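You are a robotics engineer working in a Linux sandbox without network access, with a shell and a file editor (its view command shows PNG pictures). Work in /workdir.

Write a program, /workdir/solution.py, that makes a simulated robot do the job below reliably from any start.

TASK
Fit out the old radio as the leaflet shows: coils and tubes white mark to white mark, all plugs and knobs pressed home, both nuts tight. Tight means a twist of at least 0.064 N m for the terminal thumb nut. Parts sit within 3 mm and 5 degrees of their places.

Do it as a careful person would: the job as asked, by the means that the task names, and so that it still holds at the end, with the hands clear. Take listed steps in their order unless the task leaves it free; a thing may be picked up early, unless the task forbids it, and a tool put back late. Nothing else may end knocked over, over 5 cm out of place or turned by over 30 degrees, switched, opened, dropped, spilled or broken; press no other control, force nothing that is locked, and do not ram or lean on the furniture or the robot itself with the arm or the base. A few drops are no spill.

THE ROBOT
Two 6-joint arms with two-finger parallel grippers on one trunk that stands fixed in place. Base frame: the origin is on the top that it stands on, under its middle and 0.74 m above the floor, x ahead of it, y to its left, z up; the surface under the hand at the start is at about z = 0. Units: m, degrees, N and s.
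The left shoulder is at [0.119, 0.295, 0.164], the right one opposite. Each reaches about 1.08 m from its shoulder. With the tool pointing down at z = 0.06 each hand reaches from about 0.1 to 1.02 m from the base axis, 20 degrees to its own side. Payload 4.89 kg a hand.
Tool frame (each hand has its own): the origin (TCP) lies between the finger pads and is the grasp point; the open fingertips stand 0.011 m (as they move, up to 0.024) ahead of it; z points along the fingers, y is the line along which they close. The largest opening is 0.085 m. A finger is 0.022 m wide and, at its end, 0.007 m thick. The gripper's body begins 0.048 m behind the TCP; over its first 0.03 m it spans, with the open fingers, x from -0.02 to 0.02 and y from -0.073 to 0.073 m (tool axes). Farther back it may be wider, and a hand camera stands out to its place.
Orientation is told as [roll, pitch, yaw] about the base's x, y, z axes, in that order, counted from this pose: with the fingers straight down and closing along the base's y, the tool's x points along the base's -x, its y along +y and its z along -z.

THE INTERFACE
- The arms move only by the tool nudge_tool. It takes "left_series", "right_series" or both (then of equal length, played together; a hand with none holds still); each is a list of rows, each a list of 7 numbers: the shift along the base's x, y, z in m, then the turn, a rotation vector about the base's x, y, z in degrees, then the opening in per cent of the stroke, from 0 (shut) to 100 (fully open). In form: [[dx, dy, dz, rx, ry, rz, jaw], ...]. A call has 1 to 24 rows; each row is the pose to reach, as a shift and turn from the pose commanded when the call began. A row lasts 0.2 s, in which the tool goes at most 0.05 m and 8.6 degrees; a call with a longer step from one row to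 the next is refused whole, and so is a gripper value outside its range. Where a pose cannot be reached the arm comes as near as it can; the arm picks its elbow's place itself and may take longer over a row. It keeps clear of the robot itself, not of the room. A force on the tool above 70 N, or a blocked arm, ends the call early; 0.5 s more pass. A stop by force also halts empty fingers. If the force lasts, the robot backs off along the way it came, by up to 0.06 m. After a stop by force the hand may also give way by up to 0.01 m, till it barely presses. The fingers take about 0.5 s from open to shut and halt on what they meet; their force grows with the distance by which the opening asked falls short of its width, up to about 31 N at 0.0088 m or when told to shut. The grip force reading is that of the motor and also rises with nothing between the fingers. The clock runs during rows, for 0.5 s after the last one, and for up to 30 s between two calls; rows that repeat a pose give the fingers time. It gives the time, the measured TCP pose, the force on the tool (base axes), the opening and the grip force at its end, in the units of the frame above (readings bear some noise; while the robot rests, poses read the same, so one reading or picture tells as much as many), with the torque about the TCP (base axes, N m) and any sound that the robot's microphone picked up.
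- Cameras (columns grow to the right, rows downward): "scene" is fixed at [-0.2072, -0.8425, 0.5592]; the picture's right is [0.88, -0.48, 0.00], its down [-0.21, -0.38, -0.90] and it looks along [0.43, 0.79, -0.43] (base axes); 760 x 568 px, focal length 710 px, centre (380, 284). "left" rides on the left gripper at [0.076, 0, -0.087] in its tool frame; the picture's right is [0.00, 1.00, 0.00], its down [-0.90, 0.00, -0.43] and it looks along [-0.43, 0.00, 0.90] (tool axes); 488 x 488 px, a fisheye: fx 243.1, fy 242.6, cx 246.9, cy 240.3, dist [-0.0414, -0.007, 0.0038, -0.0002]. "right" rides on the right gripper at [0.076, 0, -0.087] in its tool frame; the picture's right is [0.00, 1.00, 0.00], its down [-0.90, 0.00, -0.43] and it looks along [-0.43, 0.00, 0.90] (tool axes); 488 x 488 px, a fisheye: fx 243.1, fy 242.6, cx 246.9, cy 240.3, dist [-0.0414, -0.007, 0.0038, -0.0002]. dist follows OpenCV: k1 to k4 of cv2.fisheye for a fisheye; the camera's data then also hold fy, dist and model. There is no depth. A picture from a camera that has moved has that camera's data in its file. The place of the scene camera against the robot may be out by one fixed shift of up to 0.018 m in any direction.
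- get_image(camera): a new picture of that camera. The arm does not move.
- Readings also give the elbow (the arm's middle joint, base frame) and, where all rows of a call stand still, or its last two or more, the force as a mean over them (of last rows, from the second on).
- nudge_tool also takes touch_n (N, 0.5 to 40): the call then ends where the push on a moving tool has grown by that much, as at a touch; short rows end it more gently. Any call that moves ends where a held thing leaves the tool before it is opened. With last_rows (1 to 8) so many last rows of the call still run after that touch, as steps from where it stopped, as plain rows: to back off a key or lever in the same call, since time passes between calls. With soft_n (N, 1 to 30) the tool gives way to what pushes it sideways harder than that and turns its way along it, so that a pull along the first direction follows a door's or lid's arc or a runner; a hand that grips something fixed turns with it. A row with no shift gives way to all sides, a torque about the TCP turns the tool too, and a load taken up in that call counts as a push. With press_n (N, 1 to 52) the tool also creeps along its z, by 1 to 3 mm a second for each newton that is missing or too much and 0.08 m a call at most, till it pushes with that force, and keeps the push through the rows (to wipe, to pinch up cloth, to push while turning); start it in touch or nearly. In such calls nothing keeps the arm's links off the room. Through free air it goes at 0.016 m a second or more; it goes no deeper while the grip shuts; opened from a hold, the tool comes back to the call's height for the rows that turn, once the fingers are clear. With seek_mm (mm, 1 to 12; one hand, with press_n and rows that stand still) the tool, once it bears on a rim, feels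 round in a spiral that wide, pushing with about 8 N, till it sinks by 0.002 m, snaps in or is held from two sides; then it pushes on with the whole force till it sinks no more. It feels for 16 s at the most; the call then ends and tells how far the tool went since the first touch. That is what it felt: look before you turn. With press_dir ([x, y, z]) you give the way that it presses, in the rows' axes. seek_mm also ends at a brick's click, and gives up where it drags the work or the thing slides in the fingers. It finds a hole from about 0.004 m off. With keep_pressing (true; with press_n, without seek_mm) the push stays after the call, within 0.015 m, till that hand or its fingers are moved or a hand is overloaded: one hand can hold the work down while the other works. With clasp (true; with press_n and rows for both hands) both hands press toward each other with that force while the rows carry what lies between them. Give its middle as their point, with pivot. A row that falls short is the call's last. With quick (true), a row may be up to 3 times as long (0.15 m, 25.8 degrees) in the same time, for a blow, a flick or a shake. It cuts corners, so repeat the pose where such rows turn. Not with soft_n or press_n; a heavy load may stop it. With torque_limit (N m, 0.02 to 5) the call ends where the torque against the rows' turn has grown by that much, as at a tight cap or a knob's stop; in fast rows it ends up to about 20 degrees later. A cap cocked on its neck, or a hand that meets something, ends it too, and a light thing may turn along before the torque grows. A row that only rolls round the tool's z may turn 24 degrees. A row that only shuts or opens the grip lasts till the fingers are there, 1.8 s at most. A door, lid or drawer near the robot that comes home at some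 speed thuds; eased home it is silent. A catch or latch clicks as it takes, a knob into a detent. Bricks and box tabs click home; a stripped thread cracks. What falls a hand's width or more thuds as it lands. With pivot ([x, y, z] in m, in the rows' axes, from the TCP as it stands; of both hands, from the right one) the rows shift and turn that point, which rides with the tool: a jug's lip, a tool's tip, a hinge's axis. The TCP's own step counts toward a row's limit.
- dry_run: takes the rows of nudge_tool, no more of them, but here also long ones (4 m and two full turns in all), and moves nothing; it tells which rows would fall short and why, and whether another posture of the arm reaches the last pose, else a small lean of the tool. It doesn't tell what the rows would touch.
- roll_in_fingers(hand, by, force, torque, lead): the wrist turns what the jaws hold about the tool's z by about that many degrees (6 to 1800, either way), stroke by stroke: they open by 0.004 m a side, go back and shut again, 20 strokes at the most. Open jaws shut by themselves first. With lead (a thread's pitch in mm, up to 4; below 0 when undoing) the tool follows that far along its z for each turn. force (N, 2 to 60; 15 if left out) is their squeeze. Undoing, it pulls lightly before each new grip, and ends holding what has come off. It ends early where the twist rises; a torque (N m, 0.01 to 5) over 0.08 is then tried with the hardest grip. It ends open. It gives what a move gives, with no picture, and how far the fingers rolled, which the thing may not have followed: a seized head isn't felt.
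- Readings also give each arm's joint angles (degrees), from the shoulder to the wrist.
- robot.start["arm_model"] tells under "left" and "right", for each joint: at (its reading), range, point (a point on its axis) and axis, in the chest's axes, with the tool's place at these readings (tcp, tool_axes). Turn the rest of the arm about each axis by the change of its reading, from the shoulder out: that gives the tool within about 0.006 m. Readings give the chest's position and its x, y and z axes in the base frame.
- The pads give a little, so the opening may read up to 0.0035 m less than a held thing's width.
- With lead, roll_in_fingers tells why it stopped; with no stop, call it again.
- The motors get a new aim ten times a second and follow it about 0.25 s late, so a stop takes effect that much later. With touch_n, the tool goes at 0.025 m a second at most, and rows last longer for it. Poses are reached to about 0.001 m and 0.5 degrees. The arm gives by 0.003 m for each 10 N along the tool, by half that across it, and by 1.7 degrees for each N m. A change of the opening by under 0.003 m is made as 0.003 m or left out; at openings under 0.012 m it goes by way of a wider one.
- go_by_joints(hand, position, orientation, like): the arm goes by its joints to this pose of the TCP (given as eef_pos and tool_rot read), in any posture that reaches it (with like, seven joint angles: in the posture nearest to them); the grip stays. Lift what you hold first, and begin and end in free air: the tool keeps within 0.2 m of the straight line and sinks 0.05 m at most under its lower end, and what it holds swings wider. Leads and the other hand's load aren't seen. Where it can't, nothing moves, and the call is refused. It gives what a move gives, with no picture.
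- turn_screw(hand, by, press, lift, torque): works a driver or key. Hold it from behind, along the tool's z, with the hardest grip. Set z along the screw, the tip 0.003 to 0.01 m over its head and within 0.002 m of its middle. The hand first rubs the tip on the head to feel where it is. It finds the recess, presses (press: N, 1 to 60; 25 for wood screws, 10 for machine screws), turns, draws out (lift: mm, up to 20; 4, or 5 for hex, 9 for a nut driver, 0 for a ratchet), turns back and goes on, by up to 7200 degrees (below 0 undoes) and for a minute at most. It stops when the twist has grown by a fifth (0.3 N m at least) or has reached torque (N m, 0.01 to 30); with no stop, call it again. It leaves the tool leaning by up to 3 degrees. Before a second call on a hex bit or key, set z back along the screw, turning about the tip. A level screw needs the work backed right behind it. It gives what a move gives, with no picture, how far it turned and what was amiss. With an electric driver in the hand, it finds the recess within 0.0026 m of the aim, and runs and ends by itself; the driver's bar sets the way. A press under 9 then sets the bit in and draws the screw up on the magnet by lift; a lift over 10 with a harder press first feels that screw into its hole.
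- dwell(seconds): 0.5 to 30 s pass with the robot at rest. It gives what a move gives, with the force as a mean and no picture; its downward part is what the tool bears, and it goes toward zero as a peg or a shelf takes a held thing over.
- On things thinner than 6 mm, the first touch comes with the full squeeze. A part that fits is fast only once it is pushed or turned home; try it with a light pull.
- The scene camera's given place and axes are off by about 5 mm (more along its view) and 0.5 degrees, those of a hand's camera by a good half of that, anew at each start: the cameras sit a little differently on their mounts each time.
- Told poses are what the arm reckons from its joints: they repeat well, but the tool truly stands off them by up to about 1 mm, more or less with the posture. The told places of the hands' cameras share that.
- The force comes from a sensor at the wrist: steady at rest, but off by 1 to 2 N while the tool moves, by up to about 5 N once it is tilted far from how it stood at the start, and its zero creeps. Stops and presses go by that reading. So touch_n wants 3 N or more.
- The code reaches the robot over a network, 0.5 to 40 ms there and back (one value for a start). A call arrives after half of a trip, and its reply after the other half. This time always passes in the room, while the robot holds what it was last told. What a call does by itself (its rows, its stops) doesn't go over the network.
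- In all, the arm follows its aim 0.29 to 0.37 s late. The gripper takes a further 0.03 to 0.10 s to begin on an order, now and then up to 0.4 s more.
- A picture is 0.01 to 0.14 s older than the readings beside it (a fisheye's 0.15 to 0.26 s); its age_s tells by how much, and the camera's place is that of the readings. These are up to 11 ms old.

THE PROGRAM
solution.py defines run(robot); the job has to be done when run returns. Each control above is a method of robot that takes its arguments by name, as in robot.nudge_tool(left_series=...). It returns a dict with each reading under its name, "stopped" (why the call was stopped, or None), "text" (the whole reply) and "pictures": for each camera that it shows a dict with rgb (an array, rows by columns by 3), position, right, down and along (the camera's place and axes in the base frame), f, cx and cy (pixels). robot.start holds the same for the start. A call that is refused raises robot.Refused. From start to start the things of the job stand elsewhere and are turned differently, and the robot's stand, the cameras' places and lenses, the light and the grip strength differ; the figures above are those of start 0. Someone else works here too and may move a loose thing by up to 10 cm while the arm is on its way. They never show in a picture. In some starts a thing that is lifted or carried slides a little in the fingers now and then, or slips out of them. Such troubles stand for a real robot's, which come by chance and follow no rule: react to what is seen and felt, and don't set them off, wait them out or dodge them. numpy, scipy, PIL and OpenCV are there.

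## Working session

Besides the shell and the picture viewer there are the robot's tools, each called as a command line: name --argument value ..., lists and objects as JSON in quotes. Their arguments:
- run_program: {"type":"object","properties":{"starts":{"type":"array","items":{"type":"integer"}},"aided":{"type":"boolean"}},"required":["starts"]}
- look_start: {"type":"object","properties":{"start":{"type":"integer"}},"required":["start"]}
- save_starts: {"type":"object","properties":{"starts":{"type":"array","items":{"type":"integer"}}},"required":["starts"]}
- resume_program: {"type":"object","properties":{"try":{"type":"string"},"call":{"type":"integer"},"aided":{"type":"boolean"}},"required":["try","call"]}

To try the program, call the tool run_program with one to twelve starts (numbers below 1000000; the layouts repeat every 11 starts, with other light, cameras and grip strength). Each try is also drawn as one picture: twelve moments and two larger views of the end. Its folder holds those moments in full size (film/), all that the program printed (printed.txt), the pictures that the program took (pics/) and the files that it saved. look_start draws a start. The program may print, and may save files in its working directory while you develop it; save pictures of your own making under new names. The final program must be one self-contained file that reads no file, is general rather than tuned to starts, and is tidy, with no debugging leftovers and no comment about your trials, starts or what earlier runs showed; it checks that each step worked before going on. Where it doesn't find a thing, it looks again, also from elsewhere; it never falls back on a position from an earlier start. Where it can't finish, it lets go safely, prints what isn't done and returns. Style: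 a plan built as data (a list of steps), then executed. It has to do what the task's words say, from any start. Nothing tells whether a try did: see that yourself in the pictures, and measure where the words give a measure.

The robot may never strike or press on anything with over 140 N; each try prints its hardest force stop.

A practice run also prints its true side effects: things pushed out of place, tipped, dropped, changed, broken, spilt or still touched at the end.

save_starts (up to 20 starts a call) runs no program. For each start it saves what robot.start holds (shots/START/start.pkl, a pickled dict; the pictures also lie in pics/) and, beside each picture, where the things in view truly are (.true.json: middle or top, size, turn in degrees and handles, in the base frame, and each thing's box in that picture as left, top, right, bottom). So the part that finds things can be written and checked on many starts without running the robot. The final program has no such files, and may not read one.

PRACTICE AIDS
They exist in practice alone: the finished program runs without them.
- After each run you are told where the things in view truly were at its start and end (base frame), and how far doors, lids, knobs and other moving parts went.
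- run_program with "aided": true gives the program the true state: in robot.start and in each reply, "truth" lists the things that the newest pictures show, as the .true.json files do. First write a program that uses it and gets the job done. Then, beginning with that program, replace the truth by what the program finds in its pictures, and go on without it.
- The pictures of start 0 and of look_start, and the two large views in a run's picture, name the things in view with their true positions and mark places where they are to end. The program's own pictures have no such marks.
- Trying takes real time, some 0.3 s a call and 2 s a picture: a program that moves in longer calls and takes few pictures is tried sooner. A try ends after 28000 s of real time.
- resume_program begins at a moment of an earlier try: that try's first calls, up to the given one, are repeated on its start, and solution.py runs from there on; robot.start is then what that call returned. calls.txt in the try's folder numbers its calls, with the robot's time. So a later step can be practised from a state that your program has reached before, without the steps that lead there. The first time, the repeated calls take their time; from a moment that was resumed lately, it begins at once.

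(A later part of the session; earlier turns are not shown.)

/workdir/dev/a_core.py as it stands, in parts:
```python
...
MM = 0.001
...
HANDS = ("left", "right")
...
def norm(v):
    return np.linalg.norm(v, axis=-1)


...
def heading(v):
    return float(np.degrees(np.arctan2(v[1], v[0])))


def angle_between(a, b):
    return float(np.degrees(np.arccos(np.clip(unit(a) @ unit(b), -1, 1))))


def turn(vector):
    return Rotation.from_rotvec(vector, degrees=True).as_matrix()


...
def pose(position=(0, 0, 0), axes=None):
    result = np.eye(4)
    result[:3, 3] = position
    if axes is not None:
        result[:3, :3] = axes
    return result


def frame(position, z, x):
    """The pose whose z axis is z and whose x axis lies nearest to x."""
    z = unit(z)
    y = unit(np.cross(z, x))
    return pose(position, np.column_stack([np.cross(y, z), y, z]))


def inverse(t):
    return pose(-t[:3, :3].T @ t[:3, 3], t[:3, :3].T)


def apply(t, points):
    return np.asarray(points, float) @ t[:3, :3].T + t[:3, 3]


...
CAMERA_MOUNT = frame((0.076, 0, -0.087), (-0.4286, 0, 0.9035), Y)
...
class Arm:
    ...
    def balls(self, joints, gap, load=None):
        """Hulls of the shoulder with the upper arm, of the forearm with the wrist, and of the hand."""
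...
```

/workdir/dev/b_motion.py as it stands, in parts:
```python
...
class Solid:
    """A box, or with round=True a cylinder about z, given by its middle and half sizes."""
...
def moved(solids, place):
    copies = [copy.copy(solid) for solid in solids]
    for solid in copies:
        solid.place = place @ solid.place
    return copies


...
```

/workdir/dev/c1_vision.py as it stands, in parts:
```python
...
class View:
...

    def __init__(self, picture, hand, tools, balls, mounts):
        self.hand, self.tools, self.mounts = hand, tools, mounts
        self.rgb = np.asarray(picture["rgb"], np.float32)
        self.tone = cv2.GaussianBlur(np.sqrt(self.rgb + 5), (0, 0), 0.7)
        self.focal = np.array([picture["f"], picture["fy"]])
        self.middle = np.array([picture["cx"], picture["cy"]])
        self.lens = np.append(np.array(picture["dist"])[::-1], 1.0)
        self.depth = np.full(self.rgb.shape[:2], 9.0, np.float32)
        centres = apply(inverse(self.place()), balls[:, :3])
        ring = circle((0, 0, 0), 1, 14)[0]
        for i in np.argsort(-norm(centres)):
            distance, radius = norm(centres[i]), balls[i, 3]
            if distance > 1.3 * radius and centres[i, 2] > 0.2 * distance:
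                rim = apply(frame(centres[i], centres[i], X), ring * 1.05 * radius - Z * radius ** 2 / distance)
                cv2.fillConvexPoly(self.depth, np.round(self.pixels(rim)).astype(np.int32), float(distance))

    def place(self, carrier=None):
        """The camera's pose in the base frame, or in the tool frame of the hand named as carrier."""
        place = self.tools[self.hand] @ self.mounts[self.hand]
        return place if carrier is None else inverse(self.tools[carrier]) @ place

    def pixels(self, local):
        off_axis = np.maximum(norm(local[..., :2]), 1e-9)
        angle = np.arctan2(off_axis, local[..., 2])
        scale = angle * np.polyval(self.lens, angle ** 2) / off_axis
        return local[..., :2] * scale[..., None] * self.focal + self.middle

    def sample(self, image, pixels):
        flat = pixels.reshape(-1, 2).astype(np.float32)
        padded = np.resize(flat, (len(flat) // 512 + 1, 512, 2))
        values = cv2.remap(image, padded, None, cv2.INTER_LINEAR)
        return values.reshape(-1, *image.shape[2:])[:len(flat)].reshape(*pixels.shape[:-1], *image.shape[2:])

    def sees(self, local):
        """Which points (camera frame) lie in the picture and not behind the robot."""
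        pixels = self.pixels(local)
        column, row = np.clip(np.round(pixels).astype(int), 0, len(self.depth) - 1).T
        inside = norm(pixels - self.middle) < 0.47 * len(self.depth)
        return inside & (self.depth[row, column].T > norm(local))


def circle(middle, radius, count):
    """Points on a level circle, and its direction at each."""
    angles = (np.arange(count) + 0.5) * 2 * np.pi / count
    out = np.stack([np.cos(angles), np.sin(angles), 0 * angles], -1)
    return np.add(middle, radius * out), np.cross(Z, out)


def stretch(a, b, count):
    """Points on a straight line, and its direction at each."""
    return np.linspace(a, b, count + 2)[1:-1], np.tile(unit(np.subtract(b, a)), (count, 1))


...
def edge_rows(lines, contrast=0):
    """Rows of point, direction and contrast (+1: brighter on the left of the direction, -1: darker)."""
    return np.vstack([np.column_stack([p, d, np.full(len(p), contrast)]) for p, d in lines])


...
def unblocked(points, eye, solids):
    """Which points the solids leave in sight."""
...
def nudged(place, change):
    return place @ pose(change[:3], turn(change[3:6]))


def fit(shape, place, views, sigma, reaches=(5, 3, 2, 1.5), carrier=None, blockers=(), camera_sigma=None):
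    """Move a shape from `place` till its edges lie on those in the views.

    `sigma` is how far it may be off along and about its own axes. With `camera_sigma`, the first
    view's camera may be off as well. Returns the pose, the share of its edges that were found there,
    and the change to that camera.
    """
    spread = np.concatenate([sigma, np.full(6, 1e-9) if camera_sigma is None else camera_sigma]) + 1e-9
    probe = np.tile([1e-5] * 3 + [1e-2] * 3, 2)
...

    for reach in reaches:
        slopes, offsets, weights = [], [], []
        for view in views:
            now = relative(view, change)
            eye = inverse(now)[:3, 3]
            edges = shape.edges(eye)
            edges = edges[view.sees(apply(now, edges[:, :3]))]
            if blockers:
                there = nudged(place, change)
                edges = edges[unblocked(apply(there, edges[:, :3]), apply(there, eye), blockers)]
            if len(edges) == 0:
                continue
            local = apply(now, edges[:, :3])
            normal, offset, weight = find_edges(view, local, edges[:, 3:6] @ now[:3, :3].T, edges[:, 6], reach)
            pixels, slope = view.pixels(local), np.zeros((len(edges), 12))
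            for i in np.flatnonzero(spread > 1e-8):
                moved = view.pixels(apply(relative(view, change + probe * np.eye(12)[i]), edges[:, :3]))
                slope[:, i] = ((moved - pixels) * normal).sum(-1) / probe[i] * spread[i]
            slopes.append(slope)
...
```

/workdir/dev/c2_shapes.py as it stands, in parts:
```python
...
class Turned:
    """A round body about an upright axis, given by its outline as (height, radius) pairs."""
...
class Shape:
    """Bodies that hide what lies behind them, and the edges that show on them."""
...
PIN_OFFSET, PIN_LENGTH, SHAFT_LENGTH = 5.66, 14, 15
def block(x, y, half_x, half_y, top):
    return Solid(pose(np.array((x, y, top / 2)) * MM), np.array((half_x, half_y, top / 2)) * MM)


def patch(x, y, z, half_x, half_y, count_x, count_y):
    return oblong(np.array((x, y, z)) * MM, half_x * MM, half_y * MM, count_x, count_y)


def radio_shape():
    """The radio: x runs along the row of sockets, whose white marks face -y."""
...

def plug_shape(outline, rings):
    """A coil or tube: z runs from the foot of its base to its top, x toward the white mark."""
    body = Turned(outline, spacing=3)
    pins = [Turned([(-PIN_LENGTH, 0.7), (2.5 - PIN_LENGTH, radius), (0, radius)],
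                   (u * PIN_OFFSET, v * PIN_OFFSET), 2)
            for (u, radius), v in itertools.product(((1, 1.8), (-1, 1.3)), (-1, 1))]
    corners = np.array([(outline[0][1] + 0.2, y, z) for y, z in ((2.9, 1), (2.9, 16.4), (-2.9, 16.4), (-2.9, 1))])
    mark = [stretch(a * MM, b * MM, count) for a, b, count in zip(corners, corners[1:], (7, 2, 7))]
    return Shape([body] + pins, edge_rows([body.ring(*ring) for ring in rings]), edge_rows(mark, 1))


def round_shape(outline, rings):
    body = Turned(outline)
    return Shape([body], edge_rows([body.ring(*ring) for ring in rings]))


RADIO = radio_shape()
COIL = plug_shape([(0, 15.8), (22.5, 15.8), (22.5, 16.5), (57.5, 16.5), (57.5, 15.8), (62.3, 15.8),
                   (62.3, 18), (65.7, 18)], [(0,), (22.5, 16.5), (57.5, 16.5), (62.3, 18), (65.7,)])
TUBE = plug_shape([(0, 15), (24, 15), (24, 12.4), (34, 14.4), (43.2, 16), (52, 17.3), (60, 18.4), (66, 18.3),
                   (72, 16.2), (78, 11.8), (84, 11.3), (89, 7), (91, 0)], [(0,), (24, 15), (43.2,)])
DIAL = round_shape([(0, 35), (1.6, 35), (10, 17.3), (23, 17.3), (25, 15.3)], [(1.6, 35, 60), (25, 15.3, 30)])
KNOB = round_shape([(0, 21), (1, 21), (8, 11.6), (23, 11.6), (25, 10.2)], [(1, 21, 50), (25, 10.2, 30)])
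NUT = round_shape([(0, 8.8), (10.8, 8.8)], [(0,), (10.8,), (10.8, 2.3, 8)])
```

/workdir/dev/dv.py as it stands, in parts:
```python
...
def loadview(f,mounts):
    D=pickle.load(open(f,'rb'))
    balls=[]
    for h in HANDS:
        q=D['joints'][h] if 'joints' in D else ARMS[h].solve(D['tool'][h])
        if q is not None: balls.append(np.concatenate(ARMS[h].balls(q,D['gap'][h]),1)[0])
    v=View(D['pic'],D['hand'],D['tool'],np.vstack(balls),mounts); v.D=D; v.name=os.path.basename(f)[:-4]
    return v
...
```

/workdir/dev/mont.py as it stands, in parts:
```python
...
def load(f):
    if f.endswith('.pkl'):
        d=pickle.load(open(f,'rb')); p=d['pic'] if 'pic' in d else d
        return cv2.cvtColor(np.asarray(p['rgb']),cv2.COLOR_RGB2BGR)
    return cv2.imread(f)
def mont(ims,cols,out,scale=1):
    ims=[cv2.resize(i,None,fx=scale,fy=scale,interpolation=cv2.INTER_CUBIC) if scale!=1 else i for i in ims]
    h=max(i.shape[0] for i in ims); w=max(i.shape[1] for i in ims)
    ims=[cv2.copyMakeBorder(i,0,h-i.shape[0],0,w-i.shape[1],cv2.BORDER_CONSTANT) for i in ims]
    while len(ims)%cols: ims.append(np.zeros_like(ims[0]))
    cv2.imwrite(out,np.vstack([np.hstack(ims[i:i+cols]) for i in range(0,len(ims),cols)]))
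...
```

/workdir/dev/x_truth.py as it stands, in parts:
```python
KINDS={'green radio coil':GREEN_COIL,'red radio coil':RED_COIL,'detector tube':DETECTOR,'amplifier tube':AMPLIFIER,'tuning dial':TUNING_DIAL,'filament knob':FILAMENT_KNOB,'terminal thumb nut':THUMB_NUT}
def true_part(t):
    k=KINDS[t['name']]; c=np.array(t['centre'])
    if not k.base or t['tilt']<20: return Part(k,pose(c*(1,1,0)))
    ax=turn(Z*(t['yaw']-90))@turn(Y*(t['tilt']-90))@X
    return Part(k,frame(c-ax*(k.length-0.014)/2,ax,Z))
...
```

```bash
cd /workdir/dev; cat > sv.py <<'E'
from fake import *
RUNS=sorted(glob.glob('/workdir/runs/009_*')+glob.glob('/workdir/runs/010_*'))
M0={h:CAMERA_MOUNT for h in HANDS}
def views(run,pat='s',mounts=None):
    return [loadview(f,mounts or M0) for f in sorted(glob.glob(f'{run}/{pat}*.pkl'),key=os.path.getmtime)]
def ortho(v,x0,x1,y0,y1,res,z=0):
    xs=np.arange(x1,x0,-res); ys=np.arange(y1,y0,-res); P=np.stack(np.broadcast_arrays(xs[:,None],ys[None],z),-1)
    L=apply(inverse(v.place()),P); ok=v.sees(L.reshape(-1,3)).reshape(L.shape[:2]); im=v.sample(v.rgb,v.pixels(L))
    return im,ok,norm(P-v.place()[:3,3])
def truth_of(vs):
    out=[]
    for v in vs[::-1]:
        for t in v.D['truth']:
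            if not any(u['name']==t['name'] and norm(np.subtract(u['centre'],t['centre']))<0.02 for u in out): out.append(t)
    return out
E
cat > t1.py <<'E'
from sv import *
ims=[]
for run in RUNS[:6]:
    vs=views(run); R=[ortho(v,-0.05,0.75,-0.75,0.72,0.002,0.015) for v in vs]
    d=np.array([np.where(ok,dd,9) for im,ok,dd in R]); k=d.argmin(0)
    o=np.take_along_axis(np.array([r[0] for r in R]),k[None,...,None],0)[0]*(d.min(0)<9)[...,None]
    ims.append(o[...,::-1].astype(np.uint8))
mont(ims,2,'../pics/m.png')
E
python3 t1.py
```

```text
(no output)
```

View /workdir/pics/m.png

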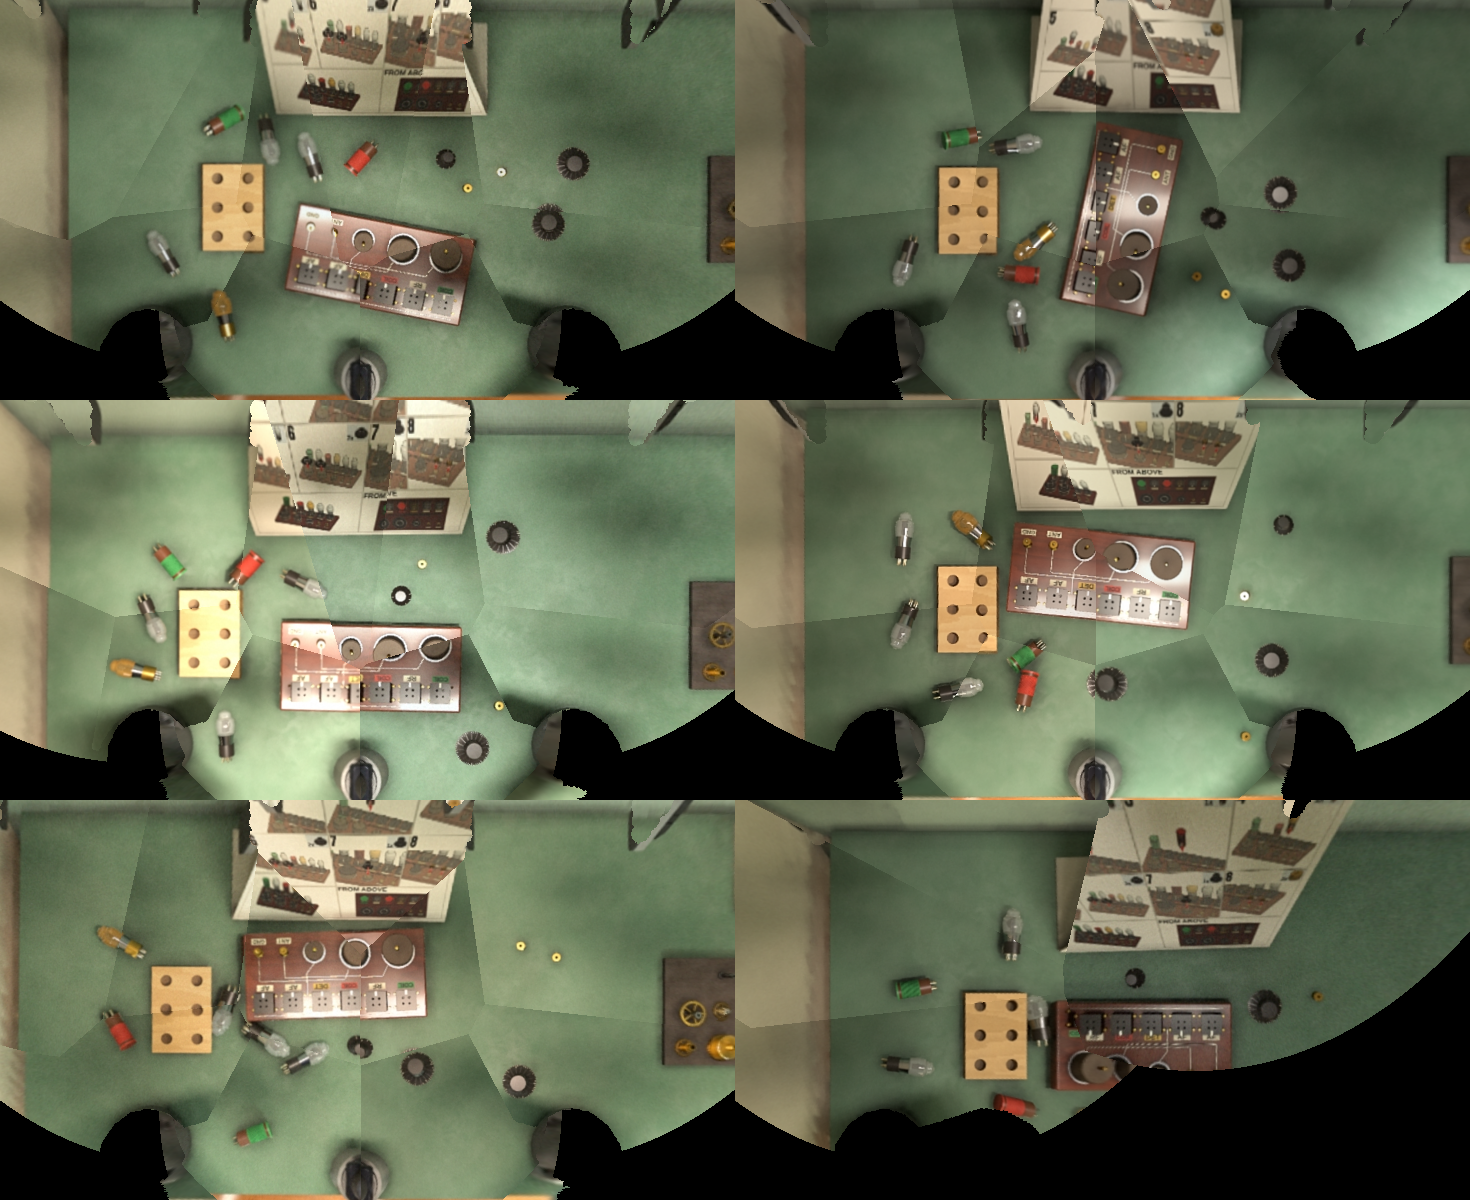

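```bash
cd /workdir/dev; cat > t2.py <<'E'
from sv import *
import collections
def feats(im,ok):
    lg=np.log(im+4); f=np.stack([lg[...,0]-lg[...,1],lg[...,2]-lg[...,1],lg[...,1]],-1)
    g=ok&(f[...,0]<-0.12)&(f[...,0]>-0.65)&(f[...,1]<0.05)
    med=np.median(f[g],0)
    m=(g&(norm(f[...,:2]-med[:2])<0.12)&(abs(f[...,2]-med[2])<0.7)).astype(np.float32)
    bl=lambda a: cv2.GaussianBlur(a,(0,0),12)
    bg=(bl(f*m[...,None])+0.01*med)/(bl(m)+0.01)[...,None]
    return f-bg,med
S=collections.defaultdict(list)
for run in RUNS:
    vs=views(run); ts=truth_of(vs)
    for v in vs:
        im,ok,d=ortho(v,-0.02,0.68,-0.65,0.53,0.002,0.016); f,med=feats(im,ok); S['med'].append(med[None])
        def at(name,P):
            i=np.round((0.68-P[:,0])/0.002).astype(int); j=np.round((0.53-P[:,1])/0.002).astype(int)
            g=(i>=0)&(i<f.shape[0])&(j>=0)&(j<f.shape[1]); i,j=i[g],j[g]; g=ok[i,j]&(d[i,j]<0.44)
            S[name].append(f[i[g],j[g]])
        for t in ts:
            if t['name'] in KINDS:
                p=true_part(t); k=p.kind
                if k.base:
                    for n,(a,b) in dict(base=(5,18),mid=(30,40),top=(45,53) if k.shape is COIL else (48,76)).items():
                        at(k.name+' '+n,apply(p.place,[(0,y*MM,z*MM) for z in range(a,b,2) for y in (-8,-4,0,4,8)]))
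                    at('table',apply(p.place,[(0,y*MM,z*MM) for z in range(0,60,4) for y in (-27,27)]))
                else:
                    R=k.shape.bodies[0].half[0]
                    at(k.name+' ring',apply(p.place,circle((0,0,0),R*0.7,16)[0])); at(k.name+' mid',apply(p.place,circle((0,0,0),R*0.25,8)[0]))
            else:
                T=pose(t['centre'],turn(Z*t['yaw'])); s=np.array(t['size'])
                if t['name']=='leaflet': at('paper',apply(T,[(x,-0.085,0) for x in np.linspace(-0.19,0.19,30)]))
                elif t['name'] in('tube holder','breadboard radio'): at(t['name'],apply(T,np.random.uniform(-0.45,0.45,(100,3))*s))
for k,v in sorted(S.items()):
    v=np.vstack(v); print(f'{k:24s}',len(v),*[np.percentile(v[:,i],[5,20,50,80,95]).round(2) for i in range(3)])
E
python3 t2.py
```

```text
amplifier tube base      2939 [0.12 0.2  0.24 0.26 0.29] [-0.03  0.03  0.09  0.15  0.18] [-1.09 -0.9  -0.65 -0.2   0.18]
amplifier tube mid       2150 [0.06 0.12 0.17 0.21 0.23] [-0.    0.07  0.11  0.16  0.24] [-0.73 -0.38 -0.09  0.14  0.53]
amplifier tube top       6147 [0.11 0.14 0.16 0.18 0.23] [0.06 0.12 0.15 0.17 0.21] [-0.66 -0.04  0.12  0.28  0.5 ]
breadboard radio         3558 [0.19 0.24 0.36 0.54 0.67] [-0.14  0.02  0.1   0.16  0.2 ] [-0.93 -0.48 -0.18  0.23  0.53]
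detector tube base       1042 [0.06 0.21 0.35 0.42 0.45] [-0.87 -0.76 -0.51 -0.09  0.05] [-0.52 -0.36 -0.11  0.37  0.7 ]
detector tube mid        751 [0.04 0.13 0.18 0.24 0.39] [-0.4  -0.08  0.09  0.17  0.23] [-0.77 -0.47 -0.17  0.2   0.58]
detector tube top        1965 [0.18 0.33 0.4  0.43 0.46] [-0.71 -0.45 -0.36 -0.15  0.09] [-0.57 -0.24 -0.1   0.08  0.41]
filament knob mid        250 [0.17 0.2  0.22 0.24 0.27] [0.03 0.08 0.13 0.15 0.17] [-1.14 -0.77 -0.53 -0.31  0.11]
filament knob ring       522 [0.02 0.07 0.19 0.24 0.28] [-0.08 -0.02  0.03  0.07  0.12] [-1.47 -1.33 -1.03 -0.31 -0.04]
green coil base          998 [0.09 0.39 0.53 0.6  0.64] [-0.28 -0.19 -0.09  0.02  0.1 ] [-0.85 -0.61 -0.43 -0.15  0.12]
green coil mid           724 [-0.56 -0.52 -0.49 -0.45 -0.34] [-0.39 -0.36 -0.34 -0.31 -0.27] [-0.21 -0.01  0.1   0.19  0.27]
green coil top           572 [-0.55 -0.51 -0.48 -0.44 -0.21] [-0.38 -0.36 -0.33 -0.3  -0.27] [-0.22 -0.02  0.11  0.18  0.24]
med                      104 [-0.22 -0.18 -0.17 -0.15 -0.13] [-0.3  -0.29 -0.27 -0.24 -0.22] [4.58 4.69 4.85 5.   5.19]
paper                    827 [0.18 0.21 0.24 0.43 0.52] [-0.02  0.04  0.09  0.11  0.15] [-0.96 -0.83  0.08  0.52  0.65]
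red coil base            919 [0.36 0.46 0.59 0.66 1.04] [-0.2  -0.15 -0.06  0.05  0.12] [-0.79 -0.61 -0.46 -0.16  0.09]
red coil mid             681 [0.89 1.08 1.14 1.18 1.21] [-0.08 -0.05 -0.02  0.01  0.04] [-0.77 -0.62 -0.53 -0.42 -0.34]
red coil top             581 [0.8  1.01 1.13 1.18 1.21] [-0.12 -0.06 -0.03  0.01  0.04] [-0.97 -0.71 -0.56 -0.46 -0.35]
table                    5150 [-0.01  0.    0.02  0.04  0.21] [-0.04 -0.    0.01  0.03  0.05] [-0.51 -0.17 -0.05  0.01  0.08]
thumb nut mid            499 [0.09 0.16 0.25 0.4  0.5 ] [-1.23 -0.6  -0.32 -0.03  0.17] [-0.51 -0.12  0.05  0.35  0.5 ]
thumb nut ring           982 [0.01 0.12 0.2  0.35 0.42] [-0.67 -0.45 -0.21 -0.    0.16] [-0.25 -0.08  0.03  0.39  0.51]
tube holder              4452 [0.15 0.33 0.38 0.4  0.46] [-0.26 -0.2  -0.15 -0.1  -0.03] [-0.41  0.29  0.4   0.47  0.53]
tuning dial mid          431 [0.17 0.2  0.22 0.24 0.27] [0.06 0.1  0.14 0.15 0.18] [-1.02 -0.8  -0.4  -0.04  0.23]
tuning dial ring         849 [0.12 0.2  0.23 0.26 0.29] [-0.01  0.03  0.07  0.11  0.15] [-1.28 -1.13 -0.95 -0.69 -0.17]
```

```bash
cd /workdir/dev; python3 - <<'E'
s=open('c1_vision.py').read()
old=s[s.index('    def __init__(self, picture, hand, tools, balls, mounts):'):s.index('    def place(self, carrier=None):')]
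new='''    def __init__(self, picture, hand, tools, balls, mounts):
        self.hand, self.tools, self.mounts = hand, tools, mounts
        self.rgb = np.asarray(picture["rgb"], np.uint8)
        self.tone = cv2.GaussianBlur(np.sqrt(self.rgb + np.float32(5)), (0, 0), 0.7)
        self.focal = np.array([picture["f"], picture["fy"]])
        self.middle = np.array([picture["cx"], picture["cy"]])
        self.lens = np.append(np.array(picture["dist"])[::-1], 1.0)
        self.depth = np.full(self.rgb.shape[:2], 9.0, np.float32)
        self.depth = self.behind(balls).depth

    def behind(self, balls):
        """The same view, with what lies behind the balls counted as hidden."""
        view, layer = copy.copy(self), np.full_like(self.depth, 9.0)
        centres = apply(inverse(self.place()), balls[:, :3])
        ring = circle((0, 0, 0), 1, 14)[0]
        for i in np.argsort(-norm(centres)):
            distance, radius = norm(centres[i]), balls[i, 3]
            if distance > 1.3 * radius and centres[i, 2] > 0.2 * distance:
                rim = apply(frame(centres[i], centres[i], X), ring * 1.05 * radius - Z * radius ** 2 / distance)
                cv2.fillConvexPoly(layer, np.round(self.pixels(rim)).astype(np.int32), float(distance))
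        view.depth = np.minimum(self.depth, layer)
        return view

'''
s=s.replace(old,new)
s=s.replace('''    def sees(self, local):
        """Which points (camera frame) lie in the picture and not behind the robot."""
        pixels = self.pixels(local)
        column, row = np.clip(np.round(pixels).astype(int), 0, len(self.depth) - 1).T
        inside = norm(pixels - self.middle) < 0.47 * len(self.depth)
        return inside & (self.depth[row, column].T > norm(local))
''','''    def sees(self, local):
        """Which points (camera frame) lie in the picture and are not hidden."""
        pixels = self.pixels(local)
        size = len(self.depth)
        inside = (norm(pixels - self.middle) < 0.54 * size) & (abs(pixels - size / 2).max(-1) < size / 2 - 6)
        cells = np.clip(np.round(pixels).astype(int), 0, size - 1)
        return inside & (self.depth[cells[..., 1], cells[..., 0]] > norm(local))
''')
s=s.replace("carrier=None, blockers=(), camera_sigma=None):","carrier=None, camera_sigma=None):")
s=s.replace('''            if blockers:
                there = nudged(place, change)
                edges = edges[unblocked(apply(there, edges[:, :3]), apply(there, eye), blockers)]
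''','')
open('c1_vision.py','w').write(s)
E
python3 - <<'E'
import pickle,glob,numpy as np
for f in sorted(glob.glob('/workdir/runs/01*/sur_left_0.pkl'))+sorted(glob.glob('/workdir/runs/01*/sur_right_0.pkl')):
    p=pickle.load(open(f,'rb'))['pic']; im=np.asarray(p['rgb']).astype(float).sum(-1); yy,xx=np.mgrid[:488,:488]; r=np.hypot(xx-p['cx'],yy-p['cy'])
    a=(yy<244)
    print(f[-28:],p['f'],p['cx'],p['cy'],[int(np.median(im[a&(abs(r-k)<1)])) for k in range(240,285,4)], p['rgb'].dtype)
E
```

```text
s/010_start13/sur_left_0.pkl 243.1 246.9 240.3 [495, 481, 485, 493, 440, 0, 0, 0, 0, 1, 0, 0] uint8
s/010_start14/sur_left_0.pkl 243.1 246.9 240.3 [348, 365, 379, 387, 404, 0, 0, 0, 0, 0, 0, 0] uint8
s/010_start15/sur_left_0.pkl 243.1 246.9 240.3 [362, 360, 366, 386, 357, 0, 1, 1, 1, 1, 1, 1] uint8
s/010_start16/sur_left_0.pkl 243.1 246.9 240.3 [306, 309, 309, 295, 259, 0, 0, 0, 0, 0, 0, 0] uint8
s/010_start17/sur_left_0.pkl 243.1 246.9 240.3 [343, 339, 353, 377, 384, 0, 0, 1, 1, 1, 0, 1] uint8
s/010_start18/sur_left_0.pkl 243.1 246.9 240.3 [353, 365, 367, 387, 390, 1, 1, 1, 1, 1, 1, 1] uint8
s/010_start19/sur_left_0.pkl 243.1 246.9 240.3 [422, 416, 428, 423, 411, 0, 1, 1, 0, 1, 0, 0] uint8
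s/010_start20/sur_left_0.pkl 243.1 246.9 240.3 [263, 269, 282, 293, 282, 0, 0, 0, 0, 0, 0, 0] uint8
s/010_start21/sur_left_0.pkl 243.1 246.9 240.3 [332, 331, 330, 368, 330, 0, 1, 1, 1, 1, 1, 1] uint8
/010_start13/sur_right_0.pkl 243.1 246.9 240.3 [404, 383, 372, 360, 324, 1, 1, 1, 1, 1, 1, 1] uint8
/010_start14/sur_right_0.pkl 243.1 246.9 240.3 [368, 372, 372, 370, 346, 0, 0, 0, 0, 0, 0, 0] uint8
/010_start15/sur_right_0.pkl 243.1 246.9 240.3 [367, 351, 365, 370, 359, 0, 1, 1, 1, 1, 0, 1] uint8
/010_start17/sur_right_0.pkl 243.1 246.9 240.3 [338, 314, 312, 318, 309, 0, 0, 0, 0, 0, 0, 0] uint8
/010_start18/sur_right_0.pkl 243.1 246.9 240.3 [310, 325, 321, 320, 297, 2, 1, 1, 1, 1, 1, 1] uint8
/010_start19/sur_right_0.pkl 243.1 246.9 240.3 [445, 450, 432, 428, 376, 0, 1, 0, 1, 1, 1, 1] uint8
/010_start20/sur_right_0.pkl 243.1 246.9 240.3 [349, 310, 309, 364, 331, 0, 0, 0, 0, 0, 0, 0] uint8
/010_start21/sur_right_0.pkl 243.1 246.9 240.3 [351, 345, 319, 317, 298, 0, 0, 0, 0, 0, 0, 0] uint8
```

```bash
cd /workdir/dev; sed -i 's/< 0.54 \* size/< 0.5 * size/' c1_vision.py; python3 - <<'E'
s=open('c2_shapes.py').read()
old=s[s.index('def plug_shape'):]
new='''def round_shape(outline, rings):
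    body = Turned(outline)
    return Shape([body], edge_rows([body.ring(*ring) for ring in rings]))


def keyed(shape):
    """A coil or tube with its pins and its white mark, which faces +x; z runs up from its foot."""
    pins = [Turned([(-PIN_LENGTH, 0.7), (2.5 - PIN_LENGTH, radius), (0, radius)],
                   (u * PIN_OFFSET, v * PIN_OFFSET), 2)
            for (u, radius), v in itertools.product(((1, 1.8), (-1, 1.3)), (-1, 1))]
    out = shape.bodies[0].radii[0] / MM + 0.2
    corners = np.array([(out, y, z) for y, z in ((2.9, 1), (2.9, 16.4), (-2.9, 16.4), (-2.9, 1))]) * MM
    mark = [stretch(a, b, count) for a, b, count in zip(corners, corners[1:], (7, 2, 7))]
    return Shape(shape.bodies + pins, shape.marks, edge_rows(mark, 1))


RADIO = radio_shape()
HOLDER = Shape([block(0, 0, 86, 60, 20)], edge_rows(patch(0, 0, 20, 86, 60, 16, 12)))
LEAFLET = [Solid(pose(axes=turn(Y * 30)) @ pose((0.04, 0, 0.153)), np.array((0.044, 0.216, 0.156)))]
COIL = round_shape([(0, 15.8), (22.5, 15.8), (22.5, 16.5), (57.5, 16.5), (57.5, 15.8), (62.3, 15.8),
                    (62.3, 18), (65.7, 18)], [(0,), (22.5, 16.5), (57.5, 16.5), (62.3, 18), (65.7,)])
TUBE = round_shape([(0, 15), (24, 15), (24, 12.4), (34, 14.4), (43.2, 16), (52, 17.3), (60, 18.4), (66, 18.3),
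                    (72, 16.2), (78, 11.8), (84, 11.3), (89, 7), (91, 0)], [(0,), (24, 15), (43.2,)])
DIAL = round_shape([(0, 35), (1.6, 35), (10, 17.3), (23, 17.3), (25, 15.3)], [(1.6, 35, 60), (25, 15.3, 30)])
KNOB = round_shape([(0, 21), (1, 21), (8, 11.6), (23, 11.6), (25, 10.2)], [(1, 21, 50), (25, 10.2, 30)])
NUT = round_shape([(0, 8.8), (10.8, 8.8)], [(0,), (10.8,), (10.8, 2.3, 8)])
'''
open('c2_shapes.py','w').write(s.replace(old,new))
E
cat > c3_kinds.py <<'E'


# ---------------------------------------------------------------------------------------------
# Colours, and how each thing looks from above
# ---------------------------------------------------------------------------------------------

# Middle and spread of log(red / green), log(blue / green) and log(green), each counted from the mat's.
TINTS = {
    "mat": ((0.0, 0.0, -0.1), (0.07, 0.07, 0.45)),
    "red": ((1.2, 0.0, -0.5), (0.33, 0.3, 0.9)),
    "green": ((-0.52, -0.33, 0.05), (0.22, 0.22, 0.7)),
    "brown": ((0.56, -0.07, -0.4), (0.18, 0.17, 0.6)),
    "amber": ((0.38, -0.6, 0.0), (0.16, 0.33, 0.8)),
    "glass": ((0.17, 0.15, 0.15), (0.08, 0.08, 0.5)),
    "black": ((0.23, 0.08, -0.95), (0.1, 0.11, 0.5)),
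    "wood": ((0.38, -0.15, 0.4), (0.11, 0.11, 0.4)),
    "board": ((0.5, 0.08, -0.2), (0.22, 0.14, 0.8)),
    "paper": ((0.22, 0.07, 0.55), (0.09, 0.11, 0.35)),
}


def bar(low, high, outer, inner=-1):
    """A region (mm) from low to high along a thing and, on both sides, from inner to outer across it."""
    return lambda u, v: (u > low) & (u < high) & (abs(v) < outer) & (abs(v) > inner)


def band(inner, outer):
    return lambda u, v: (np.hypot(u, v) >= inner) & (np.hypot(u, v) < outer)


def coil_look(tint):
    return [(tint, bar(-8, 22, 12), 0.6), ("brown", bar(-30, -13, 11), 0.3), ("mat", bar(-30, 30, 29, 23), 0.1)]


def tube_look(base, bulb):
    return [(base, bar(-44, -23, 11), 0.3), (bulb, bar(1, 37, 11), 0.4), ("thing", bar(-44, 40, 11), 0.15),
            ("mat", bar(-44, 30, 29, 23), 0.15)]


RADIO_LOOK = [("board", bar(-175, 175, 83), 0.3), ("thing", bar(-175, 175, 83), 0.4),
              ("mat", bar(-180, 180, 108, 96), 0.2), ("mat", lambda u, v: bar(-88, 88, 200, 188)(v, u), 0.1)]
HOLDER_LOOK = [("wood", bar(-83, 83, 57), 0.8), ("mat", bar(-86, 86, 74, 66), 0.2)]
LEAFLET_LOOK = [("paper", bar(0, 10, 205), 0.3), ("thing", bar(0, 24, 205), 0.3), ("mat", bar(-12, -2, 205), 0.2),
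                ("mat", bar(0, 14, 236, 216), 0.2)]


@dataclass(eq=False)
class Kind:
    """A kind of part. Held from above, its foot is `hold` mm from the TCP and the jaws stand `width`
    mm apart; a plug lies on its side and is picked up by its base, `base` mm wide."""
    name: str
    shape: Shape
    look: list
    hold: float
    width: float
    base: float = 0

    @property
    def length(self):
        return self.shape.bodies[0].heights[-1]

    def middle(self, place):
        return apply(place, Z * self.length / 2)

    def resting(self, middle, angle, floor=0.0):
        """Its pose when it rests on a level floor."""
        if not self.base:
            return pose((*middle[:2], floor))
        axis = turn(Z * angle) @ turn(Y * -2) @ X
        return frame((*(middle[:2] - axis[:2] * self.length / 2), floor + self.base / 2 * MM), axis, Z)

    def balls(self, place):
        """Balls that cover a part of this kind."""
        radius = self.shape.bodies[0].half[0]
        if self.base:
            balls = [(0, 0, z, 1.05 * radius) for z in np.linspace(0.002, self.length - 0.01, 7)]
        else:
            balls = [(*point, 0.007) for point in circle(0.005 * Z, radius - 0.005, 14)[0]]
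            balls.append((0, 0, self.length / 2, self.width / 2 * MM))
        balls = np.array(balls)
        return np.column_stack([apply(place, balls[:, :3]), balls[:, 3]])


GREEN_COIL = Kind("green coil", COIL, coil_look("green"), 54, 35.5, 31.5)
RED_COIL = Kind("red coil", COIL, coil_look("red"), 54, 35.5, 31.5)
DETECTOR = Kind("detector tube", TUBE, tube_look("amber", "amber"), 65, 35.5, 30.2)
AMPLIFIER = Kind("amplifier tube", TUBE, tube_look("black", "glass"), 65, 35.5, 30.2)
TUNING_DIAL = Kind("tuning dial", DIAL, [("black", band(19, 32), 0.7), ("mat", band(40, 46), 0.3)], 33.5, 33.7)
FILAMENT_KNOB = Kind("filament knob", KNOB, [("black", band(11, 19), 0.55), ("mat", band(25, 31), 0.45)], 33, 24)
THUMB_NUT = Kind("thumb nut", NUT, [("thing", band(0, 7), 0.45), ("amber", band(0, 7), 0.15),
                                    ("mat", band(13, 19), 0.4)], 25.7, 18)


@dataclass(eq=False)
class Part:
    kind: Kind
    place: np.ndarray

    @property
    def middle(self):
        return self.kind.middle(self.place)
E
cat > c4_chart.py <<'E'


# ---------------------------------------------------------------------------------------------
# Finding things on the bench
# ---------------------------------------------------------------------------------------------

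CELL = 0.002


def hues(rgb):
    level = np.log(rgb + np.float32(4))
    return level - level[..., 1:2] * np.float32((1, 0, 1))


def mat_hue(views):
    """The mat's colour for one camera: the commonest one in front of the robot."""
    points = np.mgrid[0.1:0.55:0.01, -0.5:0.5:0.01, 0:1].reshape(3, -1).T
    seen = []
    for view in views:
        local = apply(inverse(view.place()), points)
        seen.append(hues(view.sample(view.rgb, view.pixels(local[view.sees(local)])))[:, [0, 2, 1]])
    seen = np.vstack(seen)
    hue = np.median(seen, 0)
    for width in (0.15, 0.08):
        hue = np.median(seen[norm(seen[:, :2] - hue[:2]) < width], 0)
    return hue


class Chart:
    """Views laid flat on a level plane and merged: for each tint, how well each cell matches it."""

    def __init__(self, views, mats, height, low, high):
        self.low = np.array(low, float)
        xs, ys = (np.arange(a, b, CELL, dtype=np.float32) for a, b in zip(low, high))
        self.points = np.stack(np.broadcast_arrays(xs[:, None], ys[None], np.float32(height)), -1)
        self.tints = {name: np.zeros(self.points.shape[:2], np.float32) for name in TINTS}
        total = np.full(self.points.shape[:2], 1e-9, np.float32)
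        for view in views:
            local = apply(inverse(view.place()), self.points).astype(np.float32)
            seen = view.sees(local)
            colour = hues(view.sample(view.rgb, view.pixels(local)))[..., [0, 2, 1]] - np.float32(mats[view.hand])
            plain = np.float32(seen & (norm(colour[..., :2]) < 0.11) & (abs(colour[..., 2]) < 0.8))[..., None]
            blurred = cv2.GaussianBlur(np.concatenate([colour * plain, plain], -1), (0, 0), 12)
            colour -= blurred[..., :3] / (blurred[..., 3:] + 0.01)
            distance = norm(local)
            steepness = (view.place()[2, 3] - height) / distance
            weight = np.float32(seen * np.maximum(steepness, 0) ** 8 / distance ** 2)
            total += weight
            for name, (middle, spread) in TINTS.items():
                off = (colour - np.float32(middle)) / np.float32(spread)
                self.tints[name] += weight * np.exp(-0.5 * np.einsum("ijk,ijk->ij", off, off))
        for tint in self.tints.values():
            tint /= total
        self.seen = total > 1e-3
        self.tints["thing"] = self.seen - self.tints["mat"]

    def erase(self, solids):
        """Blank out the cells under the solids."""
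        for solid in solids:
            level = self.points * (1, 1, 0) + Z * solid.place[2, 3]
            covered = solid.distance(level) < 0.002
            for name, tint in self.tints.items():
                tint[covered] = 0.6 * (name == "mat")

    def matches(self, look, angles=(0,), count=6, least=0.35):
        """The best places for a look: score, middle and angle of each."""
        u, v = np.mgrid[-120:121, -120:121] * CELL / MM
        half = int(max(np.hypot(u, v)[region(u, v)].max() for _, region, _ in look) * MM / CELL) + 1
        u, v = np.mgrid[-half:half + 1, -half:half + 1] * CELL / MM
        best, best_angle = np.zeros((2, *self.seen.shape), np.float32)
        for angle in angles:
            cos, sin = np.cos(np.radians(angle)), np.sin(np.radians(angle))
            kernels = {}
            for name, region, weight in look:
                inside = region(u * cos + v * sin, v * cos - u * sin)
                kernels[name] = kernels.get(name, 0) + np.float32(inside * weight / inside.sum())
            score = sum(cv2.filter2D(self.tints[name], -1, kernel, borderType=cv2.BORDER_CONSTANT)
                        for name, kernel in kernels.items())
            best_angle[score > best] = angle
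            best = np.maximum(best, score)
        cells = np.argwhere((best == ndimage.maximum_filter(best, 13)) & (best > least))
        found = [(float(best[i, j]), self.low + CELL * np.array([i, j]), float(best_angle[i, j])) for i, j in cells]
        return sorted(found, key=lambda match: -match[0])[:count]


def best_views(views, point, count):
    """The views that show a point best."""
    shown = [(norm(local), i) for i, view in enumerate(views)
             for local in [apply(inverse(view.place()), point)] if view.sees(local)]
    return [views[i] for _, i in sorted(shown)[:count]]


def fit_resting(kind, place, views, loose=1.0):
    """Fit a part that rests on something; several views also tell how high and how level it lies."""
    up = 0.004 if len(views) > 1 else 0.0007
    sigma = ([up, 0.005 * loose, 0.005 * loose, 8 * loose, 1200 * up, 0] if kind.base
             else [0.005 * loose, 0.005 * loose, 0.0005, 0, 0, 0])
    return fit(kind.shape, place, views, sigma, (6, 4, 3, 2, 1.5) if len(views) == 1 else (4, 3, 2, 1.5))[:2]


def candidates(chart, kind, views, floor=0.0):
    """Where parts of a kind may lie, each with its merit."""
    found = []
    for score, middle, angle in chart.matches(kind.look, range(0, 360, 12) if kind.base else (0,)):
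        place = kind.resting(middle, angle, floor)
        place, support = fit_resting(kind, place, best_views(views, kind.middle(place), 4))
        found.append((score, support, Part(kind, place)))
    return found
E
cat > t3.py <<'E'
from sv import *
import resource
for run in RUNS[:int(sys.argv[1])]:
    t0=time.time(); vs=views(run); ts=truth_of(vs)
    mats={h:mat_hue([v for v in vs if v.hand==h]) for h in HANDS}
    lo,hi=(-0.04,-0.66),(0.72,0.72)
    low=Chart(vs,mats,0.005,lo,hi); mid=Chart(vs,mats,0.018,lo,hi); t1=time.time()
    print('==',run[-8:],mats['left'].round(2),mats['right'].round(2),round(t1-t0,1))
    T={t['name']:t for t in ts}
    edge=low.points[0,:,1][np.flatnonzero(low.tints['mat'][100:320].mean(0)>0.45)[-1]]
    lf=low.matches(LEAFLET_LOOK,range(-6,7),2); print(' edge',edge,'leaflet',[(round(s,2),m.round(3),a) for s,m,a in lf],'true',round(T['leaflet']['centre'][0]-0.0965,3),T['leaflet']['centre'][1],T['leaflet']['yaw']+90)
    leaf=moved(LEAFLET,pose((*lf[0][1],0),turn(Z*lf[0][2])))
    paper=[Solid(pose((*lf[0][1],0),turn(Z*lf[0][2]))@pose((0.15,0,0)),np.array((0.15,0.23,0.01)))]
    for c in (low,mid): c.erase(paper)
    ho=mid.matches(HOLDER_LOOK,range(0,180,5),2); print(' holder',[(round(s,2),m.round(3),a) for s,m,a in ho],T['tube holder']['centre'])
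    H,s,_=fit(HOLDER,pose((*ho[0][1],0),turn(Z*ho[0][2])),best_views(vs,(*ho[0][1],0.02),4),[0.004,0.004,0.001,0,0,4]); print('   ',H[:3,3],heading(H[:3,0]),s)
    for c in (low,mid): c.erase(moved(HOLDER.bodies,H))
    ra=mid.matches(RADIO_LOOK,range(0,180,3),2); print(' radio',[(round(s,2),m.round(3),a) for s,m,a in ra],T['breadboard radio']['centre'],T['breadboard radio']['yaw'])
    res=[fit(RADIO,pose((*ra[0][1],0),turn(Z*(ra[0][2]+f))),best_views(vs,(*ra[0][1],0.02),4),[0.006,0.006,0.001,0,0,3],(5,4,3,2,1.5)) for f in (0,180)]
    print('   ',[(r[0][:3,3].round(4),round(heading(r[0][:3,0]),1),round(r[1],2)) for r in res])
    R=max(res,key=lambda r:r[1])[0]
    for c in (low,mid): c.erase(moved(RADIO.bodies[:1],R))
    for name,kind in KINDS.items():
        out=[]
        for sc,su,p in candidates(mid if kind.base else low,kind,vs):
            tp=min([true_part(t) for t in ts if t['name']==name],key=lambda q:norm(q.middle-p.middle)); d=norm(tp.middle-p.middle)
            out.append(f"{sc:.2f}/{su:.2f}"+(f"[{d*1000:.0f},{angle_between(tp.place[:3,2],p.place[:3,2]):.0f}]" if d<0.015 else '!'))
        print('  ',kind.name,*out)
    print(' time',round(time.time()-t1,1),resource.getrusage(0).ru_maxrss//1000)
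E
python3 t3.py 4
```

```text
== _start11 [-0.17 -0.27  4.84] [-0.16 -0.27  4.9 ] 1.3
 edge 0.58402103 leaflet [(0.88, array([ 0.524, -0.038]), 0.0), (0.6, array([ 0.608, -0.034]), 0.0)] true 0.525 -0.04 0.0
 holder [(0.79, array([0.336, 0.256]), 0.0)] [0.333, 0.255, 0.01]
    [ 0.3361  0.2557 -0.0024] 0.07196570623787583 0.813912401546556
 radio [(0.85, array([ 0.224, -0.036]), 78.0), (0.59, array([0.312, 0.052]), 177.0)] [0.221, -0.039, 0.033] 79.0
    [(array([ 0.2204, -0.0363, -0.0048]), 79.0, 0.6), (array([ 0.2251, -0.0371,  0.0002]), -101.5, 0.18)]
   green coil 0.80/0.58[5,10]
   red coil 0.85/0.71[9,9]
   detector tube 0.70/0.65[8,8] 0.51/0.23!
   amplifier tube 0.81/0.51[5,8] 0.79/0.53[6,8] 0.79/0.51[2,9] 0.58/0.30! 0.57/0.26! 0.50/0.20!
   tuning dial 0.78/0.36[5,0] 0.74/0.39[7,0] 0.41/0.13! 0.41/0.12! 0.41/0.13! 0.36/0.02!
   filament knob 0.72/0.59[4,0] 0.52/0.26! 0.51/0.34! 0.50/0.26! 0.50/0.25! 0.50/0.23!
   thumb nut 0.88/0.67[1,0] 0.87/0.62[5,0] 0.75/0.29! 0.72/0.20! 0.70/0.40! 0.69/0.47!
 time 5.4 213
== _start12 [-0.15 -0.26  4.68] [-0.16 -0.26  4.63] 1.3
 edge 0.58202106 leaflet [(0.91, array([ 0.53 , -0.078]), -1.0), (0.66, array([ 0.598, -0.078]), 0.0)] true 0.531 -0.081 -1.0
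 holder [(0.83, array([0.328, 0.254]), 0.0)] [0.333, 0.255, 0.01]
    [0.3289 0.2542 0.0022] 0.12268625255921223 0.7563322913961947
 radio [(0.85, array([ 0.31 , -0.054]), 168.0), (0.6, array([0.228, 0.004]), 75.0)] [0.312, -0.053, 0.033] -12.0
    [(array([ 0.3102, -0.052 , -0.0005]), 168.5, 0.16), (array([ 0.3114, -0.0517, -0.0003]), -12.1, 0.48)]
   green coil 0.79/0.62[4,9]
   red coil 0.83/0.55[5,8]
   detector tube 0.70/0.53[6,9] 0.53/0.32! 0.41/0.14!
   amplifier tube 0.80/0.63[6,8] 0.80/0.56[5,9] 0.77/0.62[6,9] 0.61/0.26! 0.58/0.24! 0.56/0.24!
   tuning dial 0.83/0.41[2,0] 0.80/0.37[4,0] 0.41/0.12! 0.41/0.13! 0.41/0.14! 0.38/0.21!
   filament knob 0.73/0.66[2,0] 0.59/0.35! 0.54/0.25! 0.53/0.26! 0.53/0.20! 0.50/0.32!
   thumb nut 0.92/0.58[2,0] 0.90/0.66[2,0] 0.68/0.50! 0.68/0.32! 0.66/0.49! 0.66/0.29!
 time 5.4 233
== _start13 [-0.11 -0.27  5.22] [-0.16 -0.23  5.15] 1.3
 edge 0.6260217 leaflet [(0.86, array([0.484, 0.006]), 0.0), (0.67, array([ 0.126, -0.006]), 0.0)] true 0.486 0.008 1.0
 holder [] [0.283, 0.305, 0.01]Traceback (most recent call last):
  File "/workdir/dev/t3.py", line 16, in <module>
    H,s,_=fit(HOLDER,pose((*ho[0][1],0),turn(Z*ho[0][2])),best_views(vs,(*ho[0][1],0.02),4),[0.004,0.004,0.001,0,0,4]); print('   ',H[:3,3],heading(H[:3,0]),s)
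                            ~~^^^
IndexError: list index out of range
```

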